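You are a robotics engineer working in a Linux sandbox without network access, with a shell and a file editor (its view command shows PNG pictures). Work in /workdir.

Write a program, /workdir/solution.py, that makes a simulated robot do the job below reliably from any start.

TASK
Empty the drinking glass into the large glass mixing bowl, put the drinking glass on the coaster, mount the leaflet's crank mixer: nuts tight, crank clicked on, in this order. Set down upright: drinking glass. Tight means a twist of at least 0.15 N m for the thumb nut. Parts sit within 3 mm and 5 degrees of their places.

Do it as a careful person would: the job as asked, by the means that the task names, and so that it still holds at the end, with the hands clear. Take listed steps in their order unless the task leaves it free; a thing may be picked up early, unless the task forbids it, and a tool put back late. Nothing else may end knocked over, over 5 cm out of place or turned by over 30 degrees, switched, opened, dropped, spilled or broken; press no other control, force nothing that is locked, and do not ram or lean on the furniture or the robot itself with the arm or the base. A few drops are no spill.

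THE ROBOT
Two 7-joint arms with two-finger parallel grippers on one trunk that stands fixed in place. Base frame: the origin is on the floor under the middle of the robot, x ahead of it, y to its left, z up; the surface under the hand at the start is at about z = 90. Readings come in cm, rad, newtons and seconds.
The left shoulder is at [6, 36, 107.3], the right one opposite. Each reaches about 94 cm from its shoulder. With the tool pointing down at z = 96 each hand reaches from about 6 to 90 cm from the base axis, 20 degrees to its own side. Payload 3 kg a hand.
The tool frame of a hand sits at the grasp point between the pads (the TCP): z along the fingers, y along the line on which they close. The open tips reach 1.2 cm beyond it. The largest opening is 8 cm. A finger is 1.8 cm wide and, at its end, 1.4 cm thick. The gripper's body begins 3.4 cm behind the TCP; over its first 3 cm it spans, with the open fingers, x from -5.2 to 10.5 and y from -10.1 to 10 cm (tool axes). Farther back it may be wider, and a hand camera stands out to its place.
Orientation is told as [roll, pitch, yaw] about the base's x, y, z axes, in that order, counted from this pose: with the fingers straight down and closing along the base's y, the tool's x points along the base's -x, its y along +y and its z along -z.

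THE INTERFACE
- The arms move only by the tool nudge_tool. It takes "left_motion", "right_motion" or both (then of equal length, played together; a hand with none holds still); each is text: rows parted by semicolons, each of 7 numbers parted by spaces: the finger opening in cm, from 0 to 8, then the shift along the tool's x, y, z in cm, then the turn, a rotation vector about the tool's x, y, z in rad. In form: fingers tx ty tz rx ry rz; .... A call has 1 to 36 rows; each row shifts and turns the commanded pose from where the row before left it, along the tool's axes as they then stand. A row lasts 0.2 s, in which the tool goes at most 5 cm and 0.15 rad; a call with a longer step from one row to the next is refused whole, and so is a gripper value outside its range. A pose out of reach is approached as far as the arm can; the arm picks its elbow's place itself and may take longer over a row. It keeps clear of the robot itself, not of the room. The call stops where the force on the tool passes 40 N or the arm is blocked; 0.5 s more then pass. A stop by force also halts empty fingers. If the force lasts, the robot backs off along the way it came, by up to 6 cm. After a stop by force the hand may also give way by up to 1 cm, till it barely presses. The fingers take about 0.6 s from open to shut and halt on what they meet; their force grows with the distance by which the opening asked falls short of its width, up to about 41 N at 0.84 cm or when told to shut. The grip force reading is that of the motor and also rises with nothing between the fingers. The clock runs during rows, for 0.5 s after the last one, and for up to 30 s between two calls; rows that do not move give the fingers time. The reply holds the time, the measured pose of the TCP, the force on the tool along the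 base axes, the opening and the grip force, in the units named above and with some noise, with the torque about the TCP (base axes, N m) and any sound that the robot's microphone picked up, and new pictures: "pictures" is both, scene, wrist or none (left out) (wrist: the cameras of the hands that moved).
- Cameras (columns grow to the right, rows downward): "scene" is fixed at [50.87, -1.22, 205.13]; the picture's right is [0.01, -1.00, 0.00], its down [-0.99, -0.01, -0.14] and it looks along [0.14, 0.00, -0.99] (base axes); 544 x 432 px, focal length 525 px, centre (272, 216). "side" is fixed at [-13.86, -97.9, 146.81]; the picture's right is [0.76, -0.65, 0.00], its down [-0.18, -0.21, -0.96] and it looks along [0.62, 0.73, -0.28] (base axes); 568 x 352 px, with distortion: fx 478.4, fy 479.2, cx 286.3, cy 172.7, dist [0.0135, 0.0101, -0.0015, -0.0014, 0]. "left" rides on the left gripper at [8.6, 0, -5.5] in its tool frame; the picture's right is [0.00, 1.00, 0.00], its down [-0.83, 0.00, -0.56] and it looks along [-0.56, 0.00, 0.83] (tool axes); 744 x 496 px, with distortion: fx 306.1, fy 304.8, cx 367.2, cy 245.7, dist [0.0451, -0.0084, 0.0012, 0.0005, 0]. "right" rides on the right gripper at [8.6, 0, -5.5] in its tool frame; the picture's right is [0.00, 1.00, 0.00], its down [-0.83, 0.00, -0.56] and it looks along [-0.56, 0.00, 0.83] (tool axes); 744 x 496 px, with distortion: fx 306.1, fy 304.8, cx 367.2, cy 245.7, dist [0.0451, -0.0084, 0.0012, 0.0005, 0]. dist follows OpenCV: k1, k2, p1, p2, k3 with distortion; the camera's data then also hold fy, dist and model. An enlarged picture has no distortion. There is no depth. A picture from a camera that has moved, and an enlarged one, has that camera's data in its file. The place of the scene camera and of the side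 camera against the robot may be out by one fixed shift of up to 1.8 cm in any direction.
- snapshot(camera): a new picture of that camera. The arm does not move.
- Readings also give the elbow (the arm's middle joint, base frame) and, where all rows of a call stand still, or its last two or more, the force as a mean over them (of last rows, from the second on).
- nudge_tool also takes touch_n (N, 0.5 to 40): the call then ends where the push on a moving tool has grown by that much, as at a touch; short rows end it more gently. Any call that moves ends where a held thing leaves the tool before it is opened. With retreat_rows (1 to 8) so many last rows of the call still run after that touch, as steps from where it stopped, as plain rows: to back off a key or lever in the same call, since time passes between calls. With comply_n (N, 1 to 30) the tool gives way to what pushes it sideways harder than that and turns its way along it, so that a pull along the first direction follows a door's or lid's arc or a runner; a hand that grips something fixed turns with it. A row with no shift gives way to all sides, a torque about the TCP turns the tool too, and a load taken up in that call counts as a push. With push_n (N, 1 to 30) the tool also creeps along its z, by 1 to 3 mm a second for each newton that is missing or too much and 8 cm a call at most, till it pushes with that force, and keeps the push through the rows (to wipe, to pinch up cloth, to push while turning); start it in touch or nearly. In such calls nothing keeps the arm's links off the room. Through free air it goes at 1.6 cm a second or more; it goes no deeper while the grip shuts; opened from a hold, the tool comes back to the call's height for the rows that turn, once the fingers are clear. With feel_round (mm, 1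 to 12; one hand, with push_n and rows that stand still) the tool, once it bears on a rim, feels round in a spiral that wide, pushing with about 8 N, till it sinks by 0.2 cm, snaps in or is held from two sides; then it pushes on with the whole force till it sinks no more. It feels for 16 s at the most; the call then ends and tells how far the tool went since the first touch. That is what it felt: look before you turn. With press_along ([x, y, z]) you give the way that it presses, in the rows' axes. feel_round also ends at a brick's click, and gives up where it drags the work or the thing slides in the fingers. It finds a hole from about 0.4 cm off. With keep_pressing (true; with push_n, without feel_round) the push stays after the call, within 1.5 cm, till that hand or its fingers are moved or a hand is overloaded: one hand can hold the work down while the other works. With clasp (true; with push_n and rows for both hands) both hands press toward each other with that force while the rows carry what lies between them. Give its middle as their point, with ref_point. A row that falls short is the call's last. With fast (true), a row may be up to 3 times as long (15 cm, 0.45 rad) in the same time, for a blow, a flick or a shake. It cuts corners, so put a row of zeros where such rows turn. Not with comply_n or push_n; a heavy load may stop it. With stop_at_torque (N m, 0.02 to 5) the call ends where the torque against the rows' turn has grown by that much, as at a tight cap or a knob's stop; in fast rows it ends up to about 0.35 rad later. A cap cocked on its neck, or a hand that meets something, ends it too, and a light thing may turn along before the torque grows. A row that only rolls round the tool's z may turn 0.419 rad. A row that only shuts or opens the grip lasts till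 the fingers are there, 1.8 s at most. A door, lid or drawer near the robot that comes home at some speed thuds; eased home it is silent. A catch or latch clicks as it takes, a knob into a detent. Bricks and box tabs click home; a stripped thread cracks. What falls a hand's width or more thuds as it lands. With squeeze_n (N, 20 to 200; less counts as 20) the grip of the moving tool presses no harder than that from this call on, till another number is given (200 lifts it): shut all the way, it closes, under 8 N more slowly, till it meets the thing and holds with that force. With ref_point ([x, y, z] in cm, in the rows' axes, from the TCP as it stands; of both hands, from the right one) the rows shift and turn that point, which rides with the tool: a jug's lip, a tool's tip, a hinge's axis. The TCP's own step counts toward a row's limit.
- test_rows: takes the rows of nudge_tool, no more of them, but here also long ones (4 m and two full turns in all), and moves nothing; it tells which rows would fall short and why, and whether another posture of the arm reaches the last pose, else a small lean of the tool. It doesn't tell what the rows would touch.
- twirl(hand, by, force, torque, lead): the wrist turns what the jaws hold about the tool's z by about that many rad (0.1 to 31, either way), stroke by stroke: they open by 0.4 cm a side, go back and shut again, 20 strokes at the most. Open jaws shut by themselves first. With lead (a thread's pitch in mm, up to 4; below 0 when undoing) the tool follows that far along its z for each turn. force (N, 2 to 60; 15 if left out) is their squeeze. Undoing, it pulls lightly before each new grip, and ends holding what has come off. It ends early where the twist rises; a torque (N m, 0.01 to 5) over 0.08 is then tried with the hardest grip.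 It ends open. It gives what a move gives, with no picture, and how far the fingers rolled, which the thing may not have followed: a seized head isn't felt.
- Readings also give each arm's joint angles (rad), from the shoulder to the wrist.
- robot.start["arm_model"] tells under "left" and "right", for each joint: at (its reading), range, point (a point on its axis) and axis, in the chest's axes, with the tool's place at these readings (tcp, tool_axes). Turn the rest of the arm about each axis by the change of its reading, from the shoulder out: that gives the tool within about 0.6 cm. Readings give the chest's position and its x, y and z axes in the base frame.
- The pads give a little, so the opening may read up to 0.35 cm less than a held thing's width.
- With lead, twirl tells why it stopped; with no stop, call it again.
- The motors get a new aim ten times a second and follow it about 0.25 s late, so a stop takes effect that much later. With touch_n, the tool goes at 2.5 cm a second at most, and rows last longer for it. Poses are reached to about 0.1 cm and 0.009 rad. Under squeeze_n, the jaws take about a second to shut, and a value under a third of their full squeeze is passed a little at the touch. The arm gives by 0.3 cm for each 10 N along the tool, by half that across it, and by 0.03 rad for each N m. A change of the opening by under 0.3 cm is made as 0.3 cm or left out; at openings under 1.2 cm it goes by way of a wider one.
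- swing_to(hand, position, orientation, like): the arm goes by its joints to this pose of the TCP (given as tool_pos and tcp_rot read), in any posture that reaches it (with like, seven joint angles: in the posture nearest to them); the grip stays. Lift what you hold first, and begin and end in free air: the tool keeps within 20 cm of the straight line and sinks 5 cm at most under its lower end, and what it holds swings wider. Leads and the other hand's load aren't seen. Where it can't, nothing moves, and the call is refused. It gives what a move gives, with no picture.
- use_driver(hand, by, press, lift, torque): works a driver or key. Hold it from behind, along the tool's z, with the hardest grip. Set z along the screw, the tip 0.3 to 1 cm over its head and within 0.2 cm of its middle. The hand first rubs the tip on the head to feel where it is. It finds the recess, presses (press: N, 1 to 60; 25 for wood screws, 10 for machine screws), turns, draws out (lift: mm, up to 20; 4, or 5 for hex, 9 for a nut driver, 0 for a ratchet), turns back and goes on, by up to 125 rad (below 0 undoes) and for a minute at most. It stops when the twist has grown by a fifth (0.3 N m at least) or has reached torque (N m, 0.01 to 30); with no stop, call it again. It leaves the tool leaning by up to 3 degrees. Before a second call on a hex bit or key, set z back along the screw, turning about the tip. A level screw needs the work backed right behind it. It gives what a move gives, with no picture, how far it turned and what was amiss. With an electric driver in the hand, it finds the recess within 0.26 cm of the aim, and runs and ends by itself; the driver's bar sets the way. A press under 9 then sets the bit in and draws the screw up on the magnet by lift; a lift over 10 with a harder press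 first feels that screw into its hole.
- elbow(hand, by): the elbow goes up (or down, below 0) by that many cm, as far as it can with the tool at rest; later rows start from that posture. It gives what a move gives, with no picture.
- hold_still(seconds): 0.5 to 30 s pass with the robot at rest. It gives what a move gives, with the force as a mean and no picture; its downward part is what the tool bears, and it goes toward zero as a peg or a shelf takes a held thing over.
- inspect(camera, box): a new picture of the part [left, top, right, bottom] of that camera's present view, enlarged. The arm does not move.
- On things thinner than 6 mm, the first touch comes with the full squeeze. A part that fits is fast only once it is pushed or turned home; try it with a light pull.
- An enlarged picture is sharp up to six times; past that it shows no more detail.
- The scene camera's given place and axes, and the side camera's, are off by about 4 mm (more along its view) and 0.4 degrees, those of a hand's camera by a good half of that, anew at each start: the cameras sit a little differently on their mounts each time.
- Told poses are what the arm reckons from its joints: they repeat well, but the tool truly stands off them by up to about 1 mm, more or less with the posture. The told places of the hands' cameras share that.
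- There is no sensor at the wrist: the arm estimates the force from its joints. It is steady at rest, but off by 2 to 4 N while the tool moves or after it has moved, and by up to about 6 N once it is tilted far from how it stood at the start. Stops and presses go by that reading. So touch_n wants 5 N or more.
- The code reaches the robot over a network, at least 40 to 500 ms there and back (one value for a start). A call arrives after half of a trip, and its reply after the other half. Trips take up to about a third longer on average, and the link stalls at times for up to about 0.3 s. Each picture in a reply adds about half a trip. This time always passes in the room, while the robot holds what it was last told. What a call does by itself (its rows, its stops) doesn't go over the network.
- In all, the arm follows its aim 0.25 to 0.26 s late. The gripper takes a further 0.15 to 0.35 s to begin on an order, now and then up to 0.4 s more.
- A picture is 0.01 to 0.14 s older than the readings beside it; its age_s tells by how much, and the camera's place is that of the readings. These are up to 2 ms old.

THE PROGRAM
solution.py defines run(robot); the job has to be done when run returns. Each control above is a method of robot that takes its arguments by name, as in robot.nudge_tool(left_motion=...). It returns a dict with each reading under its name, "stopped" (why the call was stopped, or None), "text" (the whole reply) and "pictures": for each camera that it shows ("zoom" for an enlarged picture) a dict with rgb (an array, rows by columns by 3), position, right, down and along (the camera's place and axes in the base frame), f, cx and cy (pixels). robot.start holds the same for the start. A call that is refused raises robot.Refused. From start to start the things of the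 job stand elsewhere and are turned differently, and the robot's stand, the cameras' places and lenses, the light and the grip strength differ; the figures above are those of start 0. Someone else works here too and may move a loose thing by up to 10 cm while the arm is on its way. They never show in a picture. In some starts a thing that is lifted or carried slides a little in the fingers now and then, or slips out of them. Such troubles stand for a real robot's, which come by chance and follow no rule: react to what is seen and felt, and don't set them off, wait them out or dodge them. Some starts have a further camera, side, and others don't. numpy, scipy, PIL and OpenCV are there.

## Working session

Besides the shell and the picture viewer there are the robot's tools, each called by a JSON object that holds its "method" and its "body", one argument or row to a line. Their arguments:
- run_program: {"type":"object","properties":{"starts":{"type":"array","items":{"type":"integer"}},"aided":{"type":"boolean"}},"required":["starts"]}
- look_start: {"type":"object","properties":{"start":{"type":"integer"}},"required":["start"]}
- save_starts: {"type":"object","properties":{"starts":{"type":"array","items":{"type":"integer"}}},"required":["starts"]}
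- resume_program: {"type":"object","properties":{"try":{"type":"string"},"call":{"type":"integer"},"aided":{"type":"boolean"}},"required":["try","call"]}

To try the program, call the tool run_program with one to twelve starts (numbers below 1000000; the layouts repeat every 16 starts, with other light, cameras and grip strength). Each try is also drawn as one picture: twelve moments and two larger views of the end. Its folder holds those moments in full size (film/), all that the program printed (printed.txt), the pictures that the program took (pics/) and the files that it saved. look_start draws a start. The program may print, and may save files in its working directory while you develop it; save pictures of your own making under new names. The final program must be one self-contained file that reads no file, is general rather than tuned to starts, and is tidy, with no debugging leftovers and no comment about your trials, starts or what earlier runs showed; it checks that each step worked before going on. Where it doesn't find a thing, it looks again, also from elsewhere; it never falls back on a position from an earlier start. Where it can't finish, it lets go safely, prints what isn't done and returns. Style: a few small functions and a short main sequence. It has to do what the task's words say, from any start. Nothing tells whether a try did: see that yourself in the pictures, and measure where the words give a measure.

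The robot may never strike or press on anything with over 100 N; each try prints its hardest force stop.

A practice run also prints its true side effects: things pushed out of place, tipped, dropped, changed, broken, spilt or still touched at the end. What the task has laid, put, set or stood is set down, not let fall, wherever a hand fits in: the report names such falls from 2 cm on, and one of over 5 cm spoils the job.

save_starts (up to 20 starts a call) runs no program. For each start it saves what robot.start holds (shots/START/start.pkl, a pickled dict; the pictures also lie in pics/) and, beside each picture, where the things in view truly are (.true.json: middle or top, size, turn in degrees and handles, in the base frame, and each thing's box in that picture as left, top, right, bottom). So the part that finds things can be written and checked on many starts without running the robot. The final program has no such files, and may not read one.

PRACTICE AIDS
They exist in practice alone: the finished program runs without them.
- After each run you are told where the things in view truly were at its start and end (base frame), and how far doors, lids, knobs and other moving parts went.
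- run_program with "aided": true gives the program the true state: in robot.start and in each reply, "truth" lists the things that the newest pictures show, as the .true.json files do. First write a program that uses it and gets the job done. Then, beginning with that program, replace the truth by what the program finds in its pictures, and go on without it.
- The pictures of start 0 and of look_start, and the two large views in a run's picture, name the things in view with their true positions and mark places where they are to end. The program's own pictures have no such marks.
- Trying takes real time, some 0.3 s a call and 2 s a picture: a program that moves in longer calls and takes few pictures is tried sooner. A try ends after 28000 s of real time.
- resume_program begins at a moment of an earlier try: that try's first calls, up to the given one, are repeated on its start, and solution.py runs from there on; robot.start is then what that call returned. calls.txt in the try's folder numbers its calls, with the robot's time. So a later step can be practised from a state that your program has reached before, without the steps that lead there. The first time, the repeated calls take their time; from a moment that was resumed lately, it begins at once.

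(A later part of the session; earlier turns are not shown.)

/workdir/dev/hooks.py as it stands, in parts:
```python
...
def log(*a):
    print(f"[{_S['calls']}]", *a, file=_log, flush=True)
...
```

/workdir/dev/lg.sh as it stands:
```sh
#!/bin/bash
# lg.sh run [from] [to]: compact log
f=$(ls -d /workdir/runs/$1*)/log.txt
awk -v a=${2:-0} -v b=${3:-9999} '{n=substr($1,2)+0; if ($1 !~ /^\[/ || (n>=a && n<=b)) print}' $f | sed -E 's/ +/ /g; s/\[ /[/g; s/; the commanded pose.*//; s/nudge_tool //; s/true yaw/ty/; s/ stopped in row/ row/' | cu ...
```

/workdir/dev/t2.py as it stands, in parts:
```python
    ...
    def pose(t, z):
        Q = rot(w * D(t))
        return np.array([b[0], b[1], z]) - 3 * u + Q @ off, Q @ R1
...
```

View /workdir/pics/m.png

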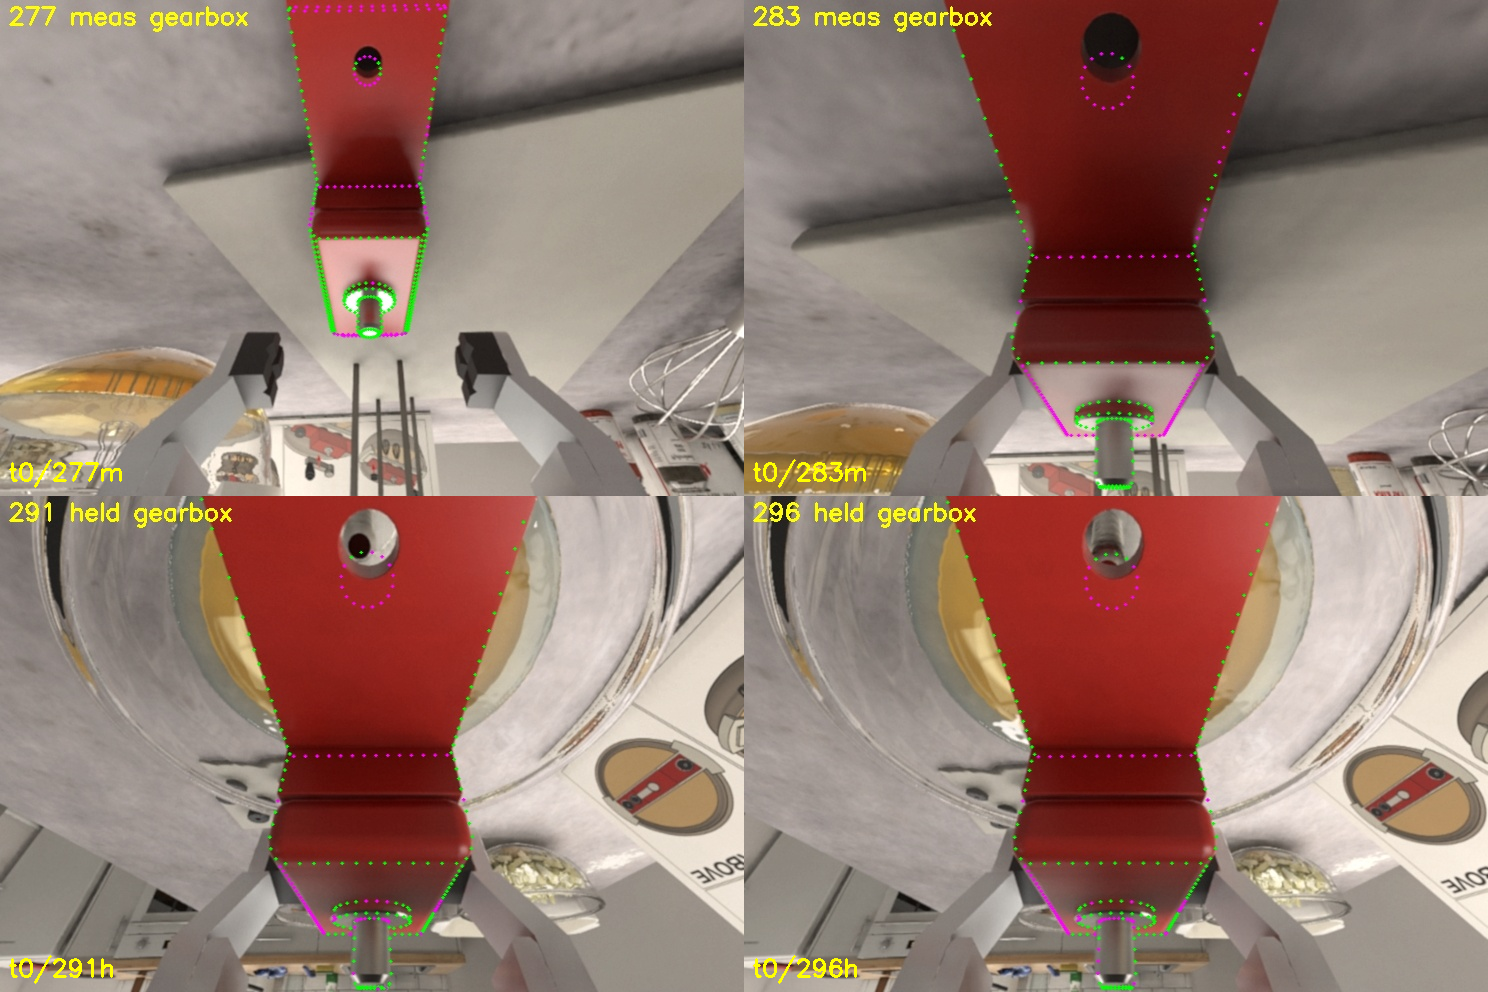

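```bash
cd /workdir; W=190 dev/lg.sh 019_start0 612 880 | grep -v survey | grep -v '^ ' | sed 's/stopped in row/r/; s/ (left hand)//; s/ (right hand)//' ; ls runs/019_start0/pics | head -8
```

```text
[617] lower gearbox on table [42.85 -19.99 91.97] lean 16 yaw -0
[619] held gearbox [0.52, 0.53, 0.55] 0.55 slid 0.01 w 4.05 at [43.08 -19.97 94.28] yaw 179.9 tilt 0.0 ERR [0.48 0.03 0.08] ty 180.0 tilt 0
[623] left {'touch_n': 6} [42.83, -20.02, 92.1] F [-0.3, -0.3, -0.7] op 4.05 ["r 13: TOUCH
[624] held gearbox [0.52, 0.53, 0.56] 0.56 slid 0.02 w 4.05 at [42.98 -20.01 92.47] yaw 179.8 tilt 0.0 ERR [0.38 -0.01 0.07] ty 180.0 tilt 0
[624] lowered True off [-0.02 -0.01 0.12] dist 0.13 q [1.36 0.51 -0.37 1.85 -0.09 0.67 1.11]
[627] meas gearbox [0.61] n1 moved 0.14 at [42.89 -20.01 92.3 ] yaw 179.7 tilt 0.0 ERR [0.29 -0.01 0. ] ty 180.0 tilt 0
[627] put -> False
[631] swing left
[632] planned in 0 s
[632] approach gearbox right w 4 use 2 [42.89 -20.01 92.05] lean 0 yaw -0 None
[635] meas gearbox [0.55] n1 moved 0.07 at [42.91 -19.95 92.31] yaw 179.8 tilt 0.1 ERR [0.31 0.05 0.01] ty 180.0 tilt 0
[638] meas gearbox [0.59] n2 moved 0.03 at [42.91 -19.96 92.32] yaw 179.7 tilt 0.1 ERR [0.31 0.04 0.02] ty 180.0 tilt 0
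[639] at [42.94 -20. 92.1 ] lean 0 yaw -0 q [0.31 -0.17 0.1 2.71 0.03 0.6 0.39]
[641] meas gearbox [0.62] n1 moved 0.25 at [42.69 -20.04 92.35] yaw 179.4 tilt 0.2 ERR [0.09 -0.04 -0.05] ty 180.0 tilt 0
[641] closed 4.05 40.8
[643] held gearbox [0.63, 0.62, 0.62] 0.63 slid 0.01 w 4.05 at [42.64 -20. 108.55] yaw 179.3 tilt 0.1 ERR [0.14 -0. 0.05] ty 180.0 tilt 0
[645] lower gearbox on bridge [75.14 -5.42 104.1 ] lean 0 yaw -90
[647] held gearbox [0.5, 0.58, 0.63] 0.63 slid 0.19 w 4.05 at [71.71 -5.22 107.65] yaw 90.0 tilt 0.8 ERR [0.11 -0.12 0.05] ty 90.0 tilt 1
[649] held gearbox [0.62, 0.63, 0.62] 0.63 slid 0.03 w 4.05 at [75.08 -5.21 107.68] yaw 90.1 tilt 0.4 ERR [0.08 -0.11 0.08] ty 90.0 tilt 0
[649] meas bridge [0.76] n2 moved 0.23 at [75.24 -5.28 101.62] yaw -90.2 tilt 0.2 ERR [0.14 -0.18 -0.08] ty -90.0 tilt 0
[653] right {'touch_n': 6} [75.22, -5.51, 104.08] F [0.7, -0.1, 0.1] op 4.05 ["r 23: TOUCH
[654] held gearbox [0.63, 0.63, 0.64] 0.64 slid 0.02 w 4.05 at [75.29 -5.3 104.37] yaw 90.1 tilt 0.3 ERR [0.09 -0.2 0.07] ty 90.0 tilt 0
[654] lowered True off [0.06 -0.02 0.02] dist 0.12 q [0.39 0.75 0.04 1.03 -0.03 1.36 2. ]
[657] meas gearbox [0.66] n1 moved 0.10 at [75.28 -5.31 104.3 ] yaw 89.9 tilt 0.2 ERR [0.08 -0.21 0. ] ty 90.0 tilt 0
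[657] put -> True
[657] ==== step 6 mount nut clock 1135.3 real 2128
[660] planned in 0 s
[660] approach nut right w 2.65 use 2 [61.07 -30.38 92.25] lean 0 yaw 0 None
[663] meas nut [0.71] n1 moved 0.16 at [61.21 -30.32 91.6 ] yaw 0.3 tilt 0.0 ERR [0.11 -0.02 -0. ] ty 165.0 tilt 0
[666] meas nut [0.75] n2 moved 0.01 at [61.22 -30.33 91.59] yaw 0.3 tilt 0.0 ERR [0.12 -0.03 -0.01] ty 165.0 tilt 0
[667] at [61.24 -30.33 92.28] lean 0 yaw -0 q [0.31 0.23 -0.21 2.19 0.07 0.73 0.05]
[669] meas nut [0.66] n1 moved 0.02 at [61.22 -30.35 91.59] yaw 0.3 tilt 0.0 ERR [0.12 -0.05 -0.01] ty 165.0 tilt 0
[669] closed 2.56 41.0
[671] held nut [0.79, 0.79, 0.79] 0.79 slid 0.01 w 2.56 at [61.17 -30.38 109.47] yaw 0.3 tilt 0.0 ERR [0.17 -0.08 -0.03] ty 165.0 tilt 0
[673] lower nut on gearbox [75.28 -13.49 104.43] lean 0 yaw -0
[675] held nut [0.69, 0.7, 0.7] 0.7 slid 0.01 w 2.56 at [75.24 -10.04 105.96] yaw 0.1 tilt 0.2 ERR [0.14 -0.04 -0.04] ty 164.0 tilt 0
[677] held nut [0.7, 0.7, 0.7] 0.7 slid 0.00 w 2.56 at [75.26 -17.07 105.93] yaw -0.3 tilt 0.5 ERR [0.16 -0.07 0.03] ty 164.0 tilt 0
[679] held nut [0.64, 0.65, 0.73] 0.73 slid 0.11 w 2.56 at [75.23 -13.55 105.91] yaw -0.1 tilt 0.5 ERR [0.13 -0.05 0.01] ty 164.0 tilt 0
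[679] meas gearbox [0.6] n3 moved 0.17 at [75.32 -5.18 104.37] yaw 90.1 tilt 0.2 ERR [0.12 -0.08 0.07] ty 90.0 tilt 0
[683] right {'touch_n': 6} [75.33, -13.31, 105.46] F [-1.9, -1.4, 0.1] op 2.56 ["r 9: TOUCH
[684] held nut [0.6, 0.65, 0.74] 0.74 slid 0.10 w 2.56 at [75.31 -13.35 104.76] yaw -0.1 tilt 0.5 ERR [0.11 -0.05 -0.04] ty 164.0 tilt 1
[684] lowered False off [-0.02 0.03 0.94] dist 0.95 q [0.43 0.6 -0.16 1.25 0.09 1.28 0.28]
[685] lower nut on gearbox [75.36 -13.35 104.52] lean 1 yaw -0
[687] held nut [0.69, 0.7, 0.7] 0.7 slid 0.01 w 2.56 at [75.36 -9.97 106.11] yaw 0.2 tilt 0.0 ERR [0.06 -0.07 0.01] ty 165.0 tilt 1
[689] held nut [0.59, 0.63, 0.7] 0.7 slid 0.11 w 2.56 at [75.35 -16.88 106. ] yaw 0.3 tilt 0.2 ERR [0.15 -0.08 -0. ] ty 165.0 tilt 1
[691] held nut [0.39, 0.42, 0.7] 0.7 slid 0.20 w 2.56 at [75.34 -13.38 106.02] yaw -0.2 tilt 0.6 ERR [0.14 -0.08 0.02] ty 164.0 tilt 1
[691] meas gearbox [0.6] n3 moved 0.02 at [75.31 -5.17 104.36] yaw 90.1 tilt 0.2 ERR [0.11 -0.07 0.06] ty 90.0 tilt 0
[695] right {'touch_n': 6} [75.27, -13.34, 104.52] F [0.6, -0.1, 1.0] op 2.56 ["r 15: TOUCH
[696] held nut [0.64, 0.64, 0.73] 0.73 slid 0.11 w 2.56 at [75.24 -13.37 103.82] yaw 0.1 tilt 0.8 ERR [0.04 -0.07 0.02] ty 165.0 tilt 0
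[696] lowered True off [-0.1 0. 0.01] dist 0.10 q [0.41 0.61 -0.14 1.27 0.09 1.25 0.28]
[699] meas nut [0.73] n1 moved 0.03 at [75.29 -13.38 103.81] yaw 0.1 tilt 0.2 ERR [0.09 -0.08 0.01] ty 164.0 tilt 0
[699] put -> True
[699] ==== step 7 screw clock 1203.5 real 2267
[702] approach gearbox left w 4.8 use 1 [75.31 2.33 101.71] lean 25 yaw -90 None
[705] meas gearbox [0.55] n1 moved 0.29 at [75.12 -5.26 104.4 ] yaw 90.5 tilt 0.2 ERR [-0.08 -0.06 0.1 ] ty 90.0 tilt 0
[708] meas gearbox [0.53] n2 moved 0.05 at [75.12 -5.22 104.42] yaw 90.5 tilt 0.2 ERR [-0.08 -0.02 0.12] ty 90.0 tilt 0
[709] at [75.05 2.3 101.72] lean 25 yaw -90 q [0.39 0.67 -0.02 1.29 0.48 1.05 -1.41]
[711] meas gearbox [0.48] n1 moved 0.41 at [75.25 -5.18 104.43] yaw 91.9 tilt 0.2 ERR [0.15 0.02 0.13] ty 90.0 tilt 0
[711] closed 4.77 40.7
[712] approach nut right w 2.65 use 2 [75.49 -13.38 104.53] lean 0 yaw 2 None
[715] meas nut [0.74] n1 moved 0.28 at [75.21 -13.4 103.87] yaw 1.9 tilt 0.2 ERR [0.11 -0.1 0.07] ty 164.0 tilt 0
[718] meas nut [0.8] n2 moved 0.01 at [75.22 -13.39 103.86] yaw 1.9 tilt 0.2 ERR [0.12 -0.09 0.06] ty 164.0 tilt 0
[719] at [75.21 -13.38 104.47] lean 1 yaw 2 q [0.41 0.61 -0.14 1.27 0.08 1.26 0.24]
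[722] right {} [75.18, -13.29, 104.38] F [-0.5, 3.8, -1.1] op 2.56 [[-0.01, 0.09, -0.24]]
[723] stroke (np.float64(0.076), 0.4, 0.2) False q7 1.40
[726] right {} [75.21, -13.32, 104.29] F [-1.2, 0.1, -1.1] op 2.56 [[-0.13, -0.16, -0.23]]
[727] stroke (np.float64(0.076), 0.4, 0.2) False q7 1.40
[730] right {} [75.18, -13.29, 104.23] F [-1.6, -1.2, 2.0] op 2.6 [[0.0, 0.37, 0.0]]
[731] stroke (np.float64(0.076), 0.4, 0.2) False q7 1.40
[734] right {} [75.17, -13.34, 104.17] F [0.6, 0.5, 0.4] op 2.6 [[-0.17, 0.25, -0.23]]
[735] stroke (np.float64(0.076), 0.4, 0.2) False q7 1.39
[738] right {} [75.29, -13.39, 104.15] F [0.3, -1.8, 0.1] op 2.6 ['r 4: the torque grew by the amount asked
[739] stroke (np.float64(0.076), 0.4, 0.2) True q7 -2.53
[742] right {} [75.27, -13.37, 104.09] F [-1.4, 0.0, -0.2] op 2.56 [[0.12, -0.26, -0.16]]
[743] stroke (0, 0.1, 0.22) False q7 -2.15
[746] right {} [75.17, -13.37, 104.07] F [1.5, -0.3, 1.0] op 2.6 [[0.03, 0.25, -0.26]]
[747] stroke (np.float64(0.076), 0.4, 0.2) False q7 1.29
[750] right {} [75.19, -13.34, 104.0] F [-1.3, 0.6, 0.7] op 2.56 [[-0.14, 0.02, -0.28]]
[751] stroke (np.float64(0.076), 0.4, 0.2) False q7 1.67
[754] right {} [75.26, -13.35, 103.86] F [-1.2, 1.4, 0.8] op 2.56 [[-0.1, -0.17, -0.21]]
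[755] stroke (np.float64(0.04311882522623589), 0.4, 0.2) False q7 1.66
[758] right {} [75.21, -13.36, 103.87] F [-0.3, -0.3, 0.2] op 2.56 ['r 8: the torque grew by the amount asked
[759] stroke (np.float64(2.864031415361623e-07), 0.4, 0.2) True q7 -0.46
[762] right {} [75.21, -13.35, 103.9] F [-1.2, -0.4, 0.6] op 2.6 ['r 3: the torque grew by the amount asked
[763] stroke (0, 0.1, 0.22) True q7 -3.09
[769] meas gearbox [0.65] n2 moved 0.34 at [75.25 -5.31 104.39] yaw 90.2 tilt 0.2 ERR [0.15 -0.11 0.09] ty 91.0 tilt 0
[769] ==== step 8 mount nut clock 1357.2 real 2644
[774] planned in 1 s
[774] approach nut right w 2.65 use 2 [59.22 -25.45 92.49] lean 10 yaw 14 None
[777] meas nut [0.73] n1 moved 0.08 at [59.19 -25.45 91.6 ] yaw -0.7 tilt 0.0 ERR [0.09 -0.05 -0. ] ty -87.0 tilt 0
[780] meas nut [0.77] n2 moved 0.02 at [59.19 -25.43 91.61] yaw -0.7 tilt 0.0 ERR [0.09 -0.03 0.01] ty -87.0 tilt 0
[781] at [59.32 -25.41 92.49] lean 10 yaw 14 q [-0.53 0.36 0.76 2.08 -0.29 0.99 0.16]
[783] meas nut [0.7] n1 moved 0.04 at [59.24 -25.44 91.6 ] yaw -0.7 tilt 0.0 ERR [0.14 -0.04 0. ] ty -87.0 tilt 0
[783] closed 2.56 41.4
[785] held nut [0.77, 0.76, 0.77] 0.77 slid 0.01 w 2.56 at [59.14 -25.49 109.56] yaw -0.7 tilt 0.0 ERR [0.14 0.01 -0.04] ty -87.0 tilt 0
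[787] lower nut on gearbox [75.18 2.82 104.72] lean 10 yaw -120
[789] held nut [0.56, 0.58, 0.73] 0.73 slid 0.14 w 2.55 at [72.25 4.53 106.05] yaw -134.3 tilt 1.6 ERR [0.05 -0.17 -0.05] ty 139.0 tilt 0
[791] held nut [0.59, 0.64, 0.64] 0.64 slid 0.07 w 2.55 at [75.24 2.91 106.07] yaw -134.7 tilt 0.3 ERR [0.14 -0.19 -0.03] ty 139.0 tilt 1
[791] meas gearbox [0.64] n2 moved 0.13 at [75.15 -5.34 104.34] yaw 90.3 tilt 0.2 ERR [0.05 -0.14 0.04] ty 91.0 tilt 0
[795] right {'touch_n': 6} [74.99, 2.88, 104.71] F [0.8, 0.4, 1.9] op 2.55 ["r 15: TOUCH
[796] held nut [0.56, 0.56, 0.58] 0.58 slid 0.01 w 2.55 at [75.11 2.89 103.86] yaw -134.8 tilt 0.3 ERR [0.11 -0.11 0.06] ty 139.0 tilt 0
[796] lowered True off [0. 0.03 0.08] dist 0.08 q [0.06 0.98 0.9 0.93 -0.66 1.34 -3.45]
[799] meas nut [0.5] n1 moved 0.00 at [75.11 2.86 103.79] yaw -134.7 tilt 0.2 ERR [0.11 -0.14 -0.01] ty 139.0 tilt 0
[799] put -> True
[799] ==== step 9 screw clock 1417.0 real 2777
[800] approach gearbox right w 4.8 use 1 [75.2 -12.84 101.7 ] lean 25 yaw 90 None
[803] meas gearbox [0.59] n1 moved 0.23 at [75.16 -5.12 104.36] yaw 90.3 tilt 0.3 ERR [0.06 0.08 0.06] ty 91.0 tilt 0
[806] meas gearbox [0.58] n2 moved 0.05 at [75.15 -5.16 104.38] yaw 90.3 tilt 0.3 ERR [0.05 0.04 0.08] ty 91.0 tilt 0
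[807] at [75.2 -12.65 101.65] lean 25 yaw 91 q [-0.29 0.67 0.7 1.48 0.01 0.99 -1.32]
[809] meas gearbox [0.54] n1 moved 0.39 at [74.99 -5.21 104.4 ] yaw 91.7 tilt 0.3 ERR [-0.11 -0.01 0.1 ] ty 91.0 tilt 0
[809] closed 4.77 40.9
[810] approach nut left w 2.65 use 2 [74.75 2.99 104.49] lean 0 yaw -3 None
[813] meas nut [0.69] n1 moved 0.38 at [75.12 3.04 103.84] yaw -133.3 tilt 0.3 ERR [0.12 0.04 0.04] ty 139.0 tilt 0
[816] meas nut [0.72] n2 moved 0.02 at [75.14 3.05 103.85] yaw -133.3 tilt 0.3 ERR [0.14 0.05 0.05] ty 139.0 tilt 0
[817] at [75.14 3.02 104.51] lean 0 yaw -3 q [0.35 0.82 0.19 0.91 -0.15 1.42 0.45]
[818] left {} [75.15, 3.04, 104.53] F [-2.4, -1.9, -1.5] op 3.95 ['left hand out of reach, approached as far as the arm can: row 7 (row 7: joint 7 at its end (1 is at ']
[820] left {} [75.18, 3.07, 104.45] F [-0.7, 0.5, -0.1] op 2.6 [[-0.02, 0.02, 0.1]]
[821] stroke (np.float64(0.076), 0.4, 0.2) False q7 -2.72
[824] left {} [75.09, 2.93, 104.43] F [-2.1, -3.8, -0.1] op 2.6 ['left hand out of reach, approached as far as the arm can: row 7 (row 7: joint 7 at its end (1 is at ', [0.06, -0.04, -0.01]]
[825] stroke (np.float64(0.076), 0.4, 0.2) False q7 -3.64
[828] left {} [75.12, 3.07, 104.33] F [-1.9, -2.8, 1.5] op 2.6 ['left hand out of reach, approached as far as the arm can: row 2 (row 2: joint 7 at its end (1 is at ', [0.06, -0.15, 0.01]]
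[829] stroke (np.float64(0.076), 0.4, 0.2) False q7 -3.64
[832] left {} [74.99, 3.1, 104.21] F [0.5, -1.9, 0.6] op 2.6 ['left hand out of reach, approached as far as the arm can: row 2 (row 2: joint 7 at its end (1 is at ', [0.03, 0.07, 0.02]]
[833] stroke (np.float64(0.076), 0.4, 0.2) False q7 -3.65
[836] left {} [75.01, 3.14, 104.12] F [-2.4, -2.2, 0.0] op 2.6 ['left hand out of reach, approached as far as the arm can: row 2 (row 2: joint 7 at its end (1 is at ', [0.02, -0.12, 0.02]]
[837] stroke (np.float64(0.076), 0.4, 0.2) False q7 -3.65
[840] left {} [74.99, 3.23, 104.03] F [-0.6, -1.4, -1.2] op 2.62 ['left hand out of reach, approached as far as the arm can: row 2 (row 2: joint 7 at its end (1 is at ', [0.03, 0.04, 0.08]]
[841] stroke (np.float64(0.076), 0.4, 0.2) False q7 -3.64
[844] left {} [74.97, 3.25, 103.93] F [-0.1, -3.7, 1.0] op 2.62 ['left hand out of reach, approached as far as the arm can: row 2 (row 2: joint 7 at its end (1 is at ', [0.08, -0.06, 0.06]]
[845] stroke (np.float64(0.076), 0.4, 0.2) False q7 -3.65
[848] left {} [74.97, 3.25, 103.85] F [-1.3, -1.8, -1.4] op 2.62 ['left hand out of reach, approached as far as the arm can: row 2 (row 2: joint 7 at its end (1 is at ', [0.06, -0.12, 0.07]]
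[849] stroke (np.float64(0.076), 0.4, 0.2) False q7 -3.64
[852] left {} [74.96, 3.25, 103.79] F [-0.6, -0.3, -0.6] op 2.62 ['left hand out of reach, approached as far as the arm can: row 2 (row 2: joint 7 at its end (1 is at ', [-0.12, -0.01, 0.11]
[853] stroke (np.float64(1.56533805067971e-05), 0.4, 0.2) False q7 -3.64
[856] left {} [74.96, 3.25, 103.79] F [-0.4, -0.6, -0.8] op 2.62 ['left hand out of reach, approached as far as the arm can: row 2 (row 2: joint 7 at its end (1 is at ', [-0.12, 0.0, 0.11]]
[857] stroke (np.float64(1.7209911273852185e-10), 0.4, 0.2) False q7 -3.64
[860] left {} [74.96, 3.25, 103.79] F [-0.5, -0.7, -0.6] op 2.62 ['left hand out of reach, approached as far as the arm can: row 2 (row 2: joint 7 at its end (1 is at ', [-0.11, 0.01, 0.11]]
[861] stroke (np.float64(5.662137425588298e-15), 0.4, 0.2) False q7 -3.64
[864] left {} [74.96, 3.25, 103.8] F [-0.3, -0.3, 0.6] op 2.62 ['left hand out of reach, approached as far as the arm can: row 2 (row 2: joint 7 at its end (1 is at ', [-0.11, -0.01, 0.09]]
[865] stroke (np.float64(5.662137425588298e-15), 0.4, 0.2) False q7 -3.65
[868] left {} [74.96, 3.25, 103.8] F [-0.9, -0.4, 0.1] op 2.62 ['left hand out of reach, approached as far as the arm can: row 2 (row 2: joint 7 at its end (1 is at ', [-0.16, -0.02, 0.07]]
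[869] stroke (np.float64(5.662137425588298e-15), 0.4, 0.2) False q7 -3.64
[872] left {} [74.95, 3.24, 103.8] F [-0.9, -0.4, 0.1] op 2.62 ['left hand out of reach, approached as far as the arm can: row 2 (row 2: joint 7 at its end (1 is at ', [-0.04, -0.1, 0.12]]
[873] stroke (np.float64(5.662137425588298e-15), 0.4, 0.2) False q7 -3.64
[876] left {} [75.03, 3.49, 104.58] F [-0.6, 0.0, -1.1] op 3.63 ['left hand out of reach, approached as far as the arm can: row 1 (row 1: joint 7 at its end (1 is at ']
[876] TROUBLE in go the left arm fell short: out of reach []
[876] PRINT the left arm fell short: out of reach
[876] LETGO
ValueError: <<run_path>.Thing object at 0x7ffbe5871950> is not in list

000_left.json
000_left.png
000_right.json
000_right.png
000_scene.json
000_scene.png
000_side.json
000_side.png
```

```bash
cd /workdir; cat > dev/lg.sh <<'EOF'
#!/bin/bash
# lg.sh run [from] [to]: compact log
f=$(ls -d /workdir/runs/$1*)/log.txt
awk -v a=${2:-0} -v b=${3:-9999} '{n=substr($1,2)+0; if ($1 ~ /^\[/ && n>=a && n<=b) print}' $f | grep -v '] survey' | sed -E 's/ +/ /g; s/\[ /[/g; s/; the commanded pose.*//; s/nudge_tool //; s/true yaw/ty/; s/stopped in row/r/; s/ \((left|right) hand\)//; s/np.float64//g; s/hand out of reach, approached as far as the arm can/OOR/; s/\{.touch_n.: 6\} //; s/the torque grew by the amount asked/TORQUE/' | cut -c1-${W:-170}
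EOF
dev/lg.sh 019_start5 90 362 | grep -v -E 'held (gearbox|nut)|OOR'
```

```text
[90] meas bridge [0.42] n1 moved 0.25 at [53.36 -0.59 101.34] yaw 90.0 tilt 0.0 ERR [0.06 0.21 -0.36] ty 90.0 tilt 0
[90] put -> True
[90] ==== step 3 mount beater clock 178.0 real 279
[94] swing left
[95] planned in 0 s
[95] approach beater right w 1.4 use 2 [78.93 3.32 92.19] lean 47 yaw -81 None
[98] TROUBLE in measure the beater is not where it was [0.16]
[98] PRINT the beater is not where it was
[98] LETGO
[132] planned in 0 s
[132] approach beater right w 1.4 use 2 [77.39 3.3 92.33] lean 21 yaw 99 None
[135] meas beater [0.64] n1 moved 0.20 at [76.65 8.9 91.69] yaw -81.1 tilt 86.0 ERR [0.05 0.2 -0.01] ty 13.0 tilt 86
[138] meas beater [0.7] n2 moved 0.15 at [76.6 8.96 91.67] yaw -81.2 tilt 86.5 ERR [-0. 0.06 0.07] ty 12.0 tilt 87
[139] at [77.56 3.47 92.32] lean 21 yaw 100 q [0.57 1.1 -0.32 0.78 0.69 1.25 -1.53]
[141] meas beater [0.78] n1 moved 0.10 at [76.63 9.05 91.66] yaw -81.3 tilt 86.7 ERR [0.03 0.15 0.06] ty 13.0 tilt 87
[141] closed 1.26 38.8
[143] held beater [0.64, 0.74, 0.75] 0.75 slid 0.07 w 1.26 at [73.52 7.25 107.5 ] yaw -81.4 tilt 86.7 ERR [0.02 0.05 0.1 ] ty 13.0 tilt 87
[145] lower beater on bridge [53.09 1.52 102.94] lean 65 yaw -179
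[147] held beater [0.59, 0.6, 0.7] 0.7 slid 0.14 w 1.26 at [53.36 1.72 107.87] yaw 0.2 tilt 0.3 ERR [-0.04 0.12 -0.03] ty 135.0 tilt 0
[147] meas bridge [0.57] n1 moved 0.19 at [53.31 -0.76 101.39] yaw 90.0 tilt 0.0 ERR [0.01 0.04 -0.31] ty 90.0 tilt 0
[153] held beater [0.62, 0.63, 0.63] 0.63 slid 0.00 w 1.26 at [53.34 1.43 99.68] yaw -0.0 tilt 0.2 ERR [-0.06 0.13 -0.02] ty 135.0 tilt 0
[153] meas bridge [0.69] n1 moved 0.14 at [53.29 -0.73 101.52] yaw 90.0 tilt 0.0 ERR [-0.01 0.07 -0.18] ty 90.0 tilt 0
[157] right [52.99, 1.17, 103.12] F [2.2, 1.7, 3.0] op 1.26 ["r 15: TOUCH
[158] held beater [0.68, 0.69, 0.71] 0.71 slid 0.01 w 1.26 at [53.29 1.32 97.47] yaw -0.0 tilt 0.2 ERR [-0.01 0.12 -0.03] ty 135.0 tilt 0
[158] lowered True off [-0. -0.09 0.05] dist 0.13 q [1.3 0.07 -0.52 2.29 -1.8 0.69 -0.85]
[161] meas beater [0.69] n1 moved 0.08 at [53.29 1.41 97.49] yaw -0.0 tilt 0.2 ERR [-0.01 0.11 -0.01] ty 135.0 tilt 0
[161] put -> True
[161] ==== step 4 mount beater clock 288.4 real 417
[165] planned in 2 s
[165] approach beater left w 1.8 use 1 [79.11 24.02 93.92] lean 49 yaw 113 None
[168] meas beater [0.6] n1 moved 0.23 at [82.51 23.32 92.12] yaw -164.4 tilt 83.0 ERR [-0.09 0.02 -0.08] ty 107.0 tilt 83
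[171] meas beater [0.61] n2 moved 0.03 at [82.5 23.34 92.1 ] yaw -164.4 tilt 83.1 ERR [-0.1 0.04 -0.1 ] ty 107.0 tilt 83
[172] at [79.09 24.02 93.78] lean 50 yaw 113 q [0.14 0.73 -0.19 1.46 1.14 1.15 1.27]
[174] meas beater [0.57] n1 moved 0.11 at [82.46 23.32 92.05] yaw -164.5 tilt 82.5 ERR [-0.04 0.02 -0.15] ty 107.0 tilt 83
[174] closed 1.7 38.9
[176] held beater [0.59, 0.59, 0.62] 0.62 slid 0.01 w 1.7 at [84.53 25.54 107.99] yaw -164.4 tilt 82.5 ERR [-0.07 0.04 -0.11] ty 107.0 tilt 83
[179] lower beater on table [35.93 17.54 93.35] lean 49 yaw 95
[181] held beater [0.58, 0.59, 0.54] 0.59 slid 0.02 w 1.7 at [39.14 15.99 93.68] yaw 179.4 tilt 84.6 ERR [-0.06 0.09 -0.12] ty 92.0 tilt 85
[186] held beater [0.57, 0.56, 0.57] 0.57 slid 0.01 w 1.7 at [39.07 15.97 91.57] yaw 179.2 tilt 84.9 ERR [-0.13 0.07 -0.13] ty 91.0 tilt 85
[186] lowered True off [0.01 0. -0.17] dist 0.18 q [0.38 -0.3 -0.12 2.89 1.25 0.86 0.84]
[189] meas beater [0.54] n1 moved 0.10 at [39.08 16. 91.67] yaw 180.0 tilt 84.8 ERR [-0.12 0.1 0.07] ty 90.0 tilt 86
[189] put -> False
[192] planned in 0 s
[192] approach beater right w 1.4 use 2 [33.46 16.07 92.43] lean 30 yaw -1 None
[195] meas beater [0.75] n1 moved 0.27 at [39.25 15.97 91.56] yaw -180.0 tilt 85.5 ERR [0.05 0.07 -0.04] ty 90.0 tilt 86
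[198] meas beater [0.79] n2 moved 0.05 at [39.3 15.97 91.55] yaw -180.0 tilt 85.6 ERR [-0. -0.03 -0.05] ty 91.0 tilt 86
[199] at [33.71 15.99 92.19] lean 31 yaw 0 q [0.59 0.34 0.6 2.15 -1.06 0.78 1.95]
[201] meas beater [0.7] n1 moved 0.11 at [39.32 16. 91.61] yaw -180.0 tilt 86.0 ERR [0.02 0. 0.01] ty 91.0 tilt 87
[201] closed 1.26 38.6
[203] held beater [0.73, 0.75, 0.74] 0.75 slid 0.04 w 1.26 at [39.34 15.97 107.71] yaw -180.0 tilt 85.9 ERR [0.04 -0.03 0.01] ty 91.0 tilt 87
[205] lower beater on bridge [53.06 -2.88 103.06] lean 56 yaw 180
[207] held beater [0.37, 0.38, 0.71] 0.71 slid 0.27 w 1.26 at [53.17 -2.69 107.83] yaw 0.2 tilt 0.4 ERR [-0.03 0.11 0.03] ty -75.0 tilt 1
[207] meas bridge [0.65] n1 moved 0.07 at [53.26 -0.77 101.56] yaw 90.0 tilt 0.0 ERR [-0.04 0.13 -0.14] ty 90.0 tilt 0
[213] held beater [0.69, 0.69, 0.73] 0.73 slid 0.01 w 1.26 at [53.35 -2.89 99.9 ] yaw 0.2 tilt 0.1 ERR [0.05 0.11 -0. ] ty -75.0 tilt 1
[213] meas bridge [0.74] n1 moved 0.06 at [53.24 -0.81 101.6 ] yaw 90.0 tilt 0.1 ERR [-0.06 0.09 -0.1 ] ty 90.0 tilt 0
[217] right [53.06, -3.11, 103.25] F [3.3, 0.3, 2.8] op 1.26 ["r 17: TOUCH
[218] held beater [0.67, 0.68, 0.72] 0.72 slid 0.01 w 1.26 at [53.19 -2.93 97.51] yaw 0.0 tilt 0.3 ERR [-0.01 0.17 0.01] ty -75.0 tilt 0
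[218] lowered True off [-0.08 0.03 0.01] dist 0.09 q [0.32 -0.02 0.34 2.35 -1.66 0.53 -1.05]
[221] meas beater [0.79] n1 moved 0.07 at [53.2 -2.96 97.54] yaw -0.0 tilt 0.2 ERR [0. 0.14 0.04] ty -75.0 tilt 0
[221] put -> True
[221] ==== step 5 mount gearbox clock 387.6 real 651
[224] planned in 0 s
[224] approach gearbox left w 4 use 2 [60.84 21.03 92.9 ] lean 0 yaw -0 None
[227] meas gearbox [0.59] n1 moved 0.33 at [61.15 21.01 93.13] yaw 0.2 tilt 0.1 ERR [0.25 0.01 0.03] ty 0.0 tilt 0
[230] meas gearbox [0.59] n2 moved 0.07 at [61.15 20.97 93.14] yaw -0.0 tilt 0.2 ERR [0.25 -0.03 0.04] ty 0.0 tilt 0
[231] at [61.13 21.05 92.83] lean 0 yaw 0 q [0.53 0.27 -0.27 2.13 0.11 0.77 0.19]
[233] meas gearbox [0.58] n1 moved 0.20 at [60.98 21. 93.19] yaw -0.2 tilt 0.2 ERR [0.08 0. -0.01] ty 0.0 tilt 0
[233] closed 4.05 38.9
[237] lower gearbox on bridge [53.28 -0.98 103.98] lean 0 yaw -90
[243] meas bridge [0.74] n3 moved 0.26 at [53.34 -0.99 101.74] yaw 90.0 tilt 0.1 ERR [0.04 -0.09 0.04] ty 90.0 tilt 0
[247] left [53.39, -1.11, 104.0] F [-0.1, 1.3, 0.1] op 4.05 ["r 24: TOUCH
[248] lowered True off [0.08 -0.01 -0.07] dist 0.16 q [0.65 0.19 0.02 1.91 -0.01 1.04 -0.89]
[251] meas gearbox [0.62] n1 moved 0.14 at [53.43 -0.94 104.42] yaw -89.8 tilt 0.2 ERR [0.03 -0.04 0.12] ty -90.0 tilt 0
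[251] put -> True
[251] ==== step 6 mount nut clock 436.0 real 743
[254] planned in 0 s
[254] approach nut right w 2.65 use 2 [53.13 -26.61 92.25] lean 0 yaw 0 None
[257] meas nut [0.73] n1 moved 0.11 at [53.23 -26.67 91.6 ] yaw 0.1 tilt 0.0 ERR [0.13 -0.07 0. ] ty -92.0 tilt 0
[260] meas nut [0.78] n2 moved 0.03 at [53.24 -26.66 91.58] yaw 0.1 tilt 0.0 ERR [0.14 -0.06 -0.02] ty -92.0 tilt 0
[261] at [53.19 -26.72 92.27] lean 0 yaw -0 q [-0.06 0.04 0.25 2.45 -0.02 0.65 0.21]
[263] meas nut [0.72] n1 moved 0.05 at [53.28 -26.72 91.58] yaw 0.1 tilt 0.0 ERR [0.18 -0.02 -0.02] ty -93.0 tilt 0
[263] closed 2.62 39.1
[267] lower nut on gearbox [53.3 7.27 104.58] lean 0 yaw -0
[273] meas gearbox [0.58] n3 moved 0.09 at [53.51 -0.93 104.42] yaw -89.8 tilt 0.1 ERR [0.11 -0.03 0.12] ty -90.0 tilt 0
[278] lowered True off [0.02 -0.02 -0.1 ] dist 0.10 q [0.26 0.35 0.54 1.73 -0.2 1.12 0.86]
[281] meas nut [0.71] n1 moved 0.09 at [53.39 7.25 103.87] yaw 0.2 tilt 0.1 ERR [0.09 -0.05 0.07] ty -92.0 tilt 0
[281] put -> True
[281] ==== step 7 screw clock 479.4 real 818
[282] approach gearbox right w 4.8 use 1 [53.54 -8.43 101.75] lean 25 yaw 90 None
[285] meas gearbox [0.52] n1 moved 0.17 at [53.48 -0.78 104.44] yaw -89.6 tilt 0.1 ERR [0.08 0.12 0.14] ty -90.0 tilt 0
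[288] meas gearbox [0.52] n2 moved 0.03 at [53.49 -0.8 104.45] yaw -89.6 tilt 0.1 ERR [0.09 0.1 0.15] ty -90.0 tilt 0
[289] at [53.52 -8.32 101.84] lean 25 yaw 91 q [0.01 -0. 0.43 2.27 0.59 0.75 -1.54]
[291] meas gearbox [0.5] n1 moved 0.39 at [53.33 -0.8 104.46] yaw -87.9 tilt 0.1 ERR [-0.07 0.1 0.16] ty -89.0 tilt 0
[291] closed 4.76 39.1
[292] approach nut left w 2.65 use 2 [52.94 7.38 104.57] lean 0 yaw 2 None
[295] meas nut [0.72] n1 moved 0.36 at [53.3 7.31 103.91] yaw 2.1 tilt 0.1 ERR [-0. 0.01 0.11] ty -92.0 tilt 0
[298] meas nut [0.8] n2 moved 0.01 at [53.31 7.31 103.91] yaw 2.1 tilt 0.1 ERR [0.01 0.01 0.11] ty -92.0 tilt 0
[299] at [53.33 7.33 104.66] lean 1 yaw 2 q [0.3 0.04 0.25 2.08 -0.02 1.02 0.6 ]
[302] left {} [53.32, 7.31, 104.56] F [-1.0, -0.5, 0.8] op 2.58 [[-0.24, -0.35, 0.16]]
[303] stroke ((0.076), 0.4, 0.2) False q7 -2.37
[307] stroke ((0.076), 0.4, 0.2) False q7 -3.64
[311] stroke ((0.076), 0.4, 0.2) False q7 -3.65
[315] stroke ((0.076), 0.4, 0.2) False q7 -3.64
[319] stroke ((0.076), 0.4, 0.2) False q7 -3.64
[323] stroke ((0.076), 0.4, 0.2) False q7 -3.65
[327] stroke ((0.076), 0.4, 0.2) False q7 -3.65
[331] stroke ((0.05749702780067023), 0.4, 0.2) False q7 -3.65
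[335] stroke ((6.56831445899897e-08), 0.4, 0.2) False q7 -3.65
[339] stroke ((7.671641100159832e-14), 0.4, 0.2) False q7 -3.65
[343] stroke ((5.662137425588298e-15), 0.4, 0.2) False q7 -3.65
[347] stroke ((5.662137425588298e-15), 0.4, 0.2) False q7 -3.65
[351] stroke ((5.662137425588298e-15), 0.4, 0.2) False q7 -3.65
[355] stroke ((5.662137425588298e-15), 0.4, 0.2) False q7 -3.65
[361] meas gearbox [0.72] n2 moved 0.22 at [53.3 -0.87 104.44] yaw -88.8 tilt 0.1 ERR [0. 0.03 0.14] ty -89.0 tilt 0
[361] PRINT the nut does not get tight
[361] LETGO
```

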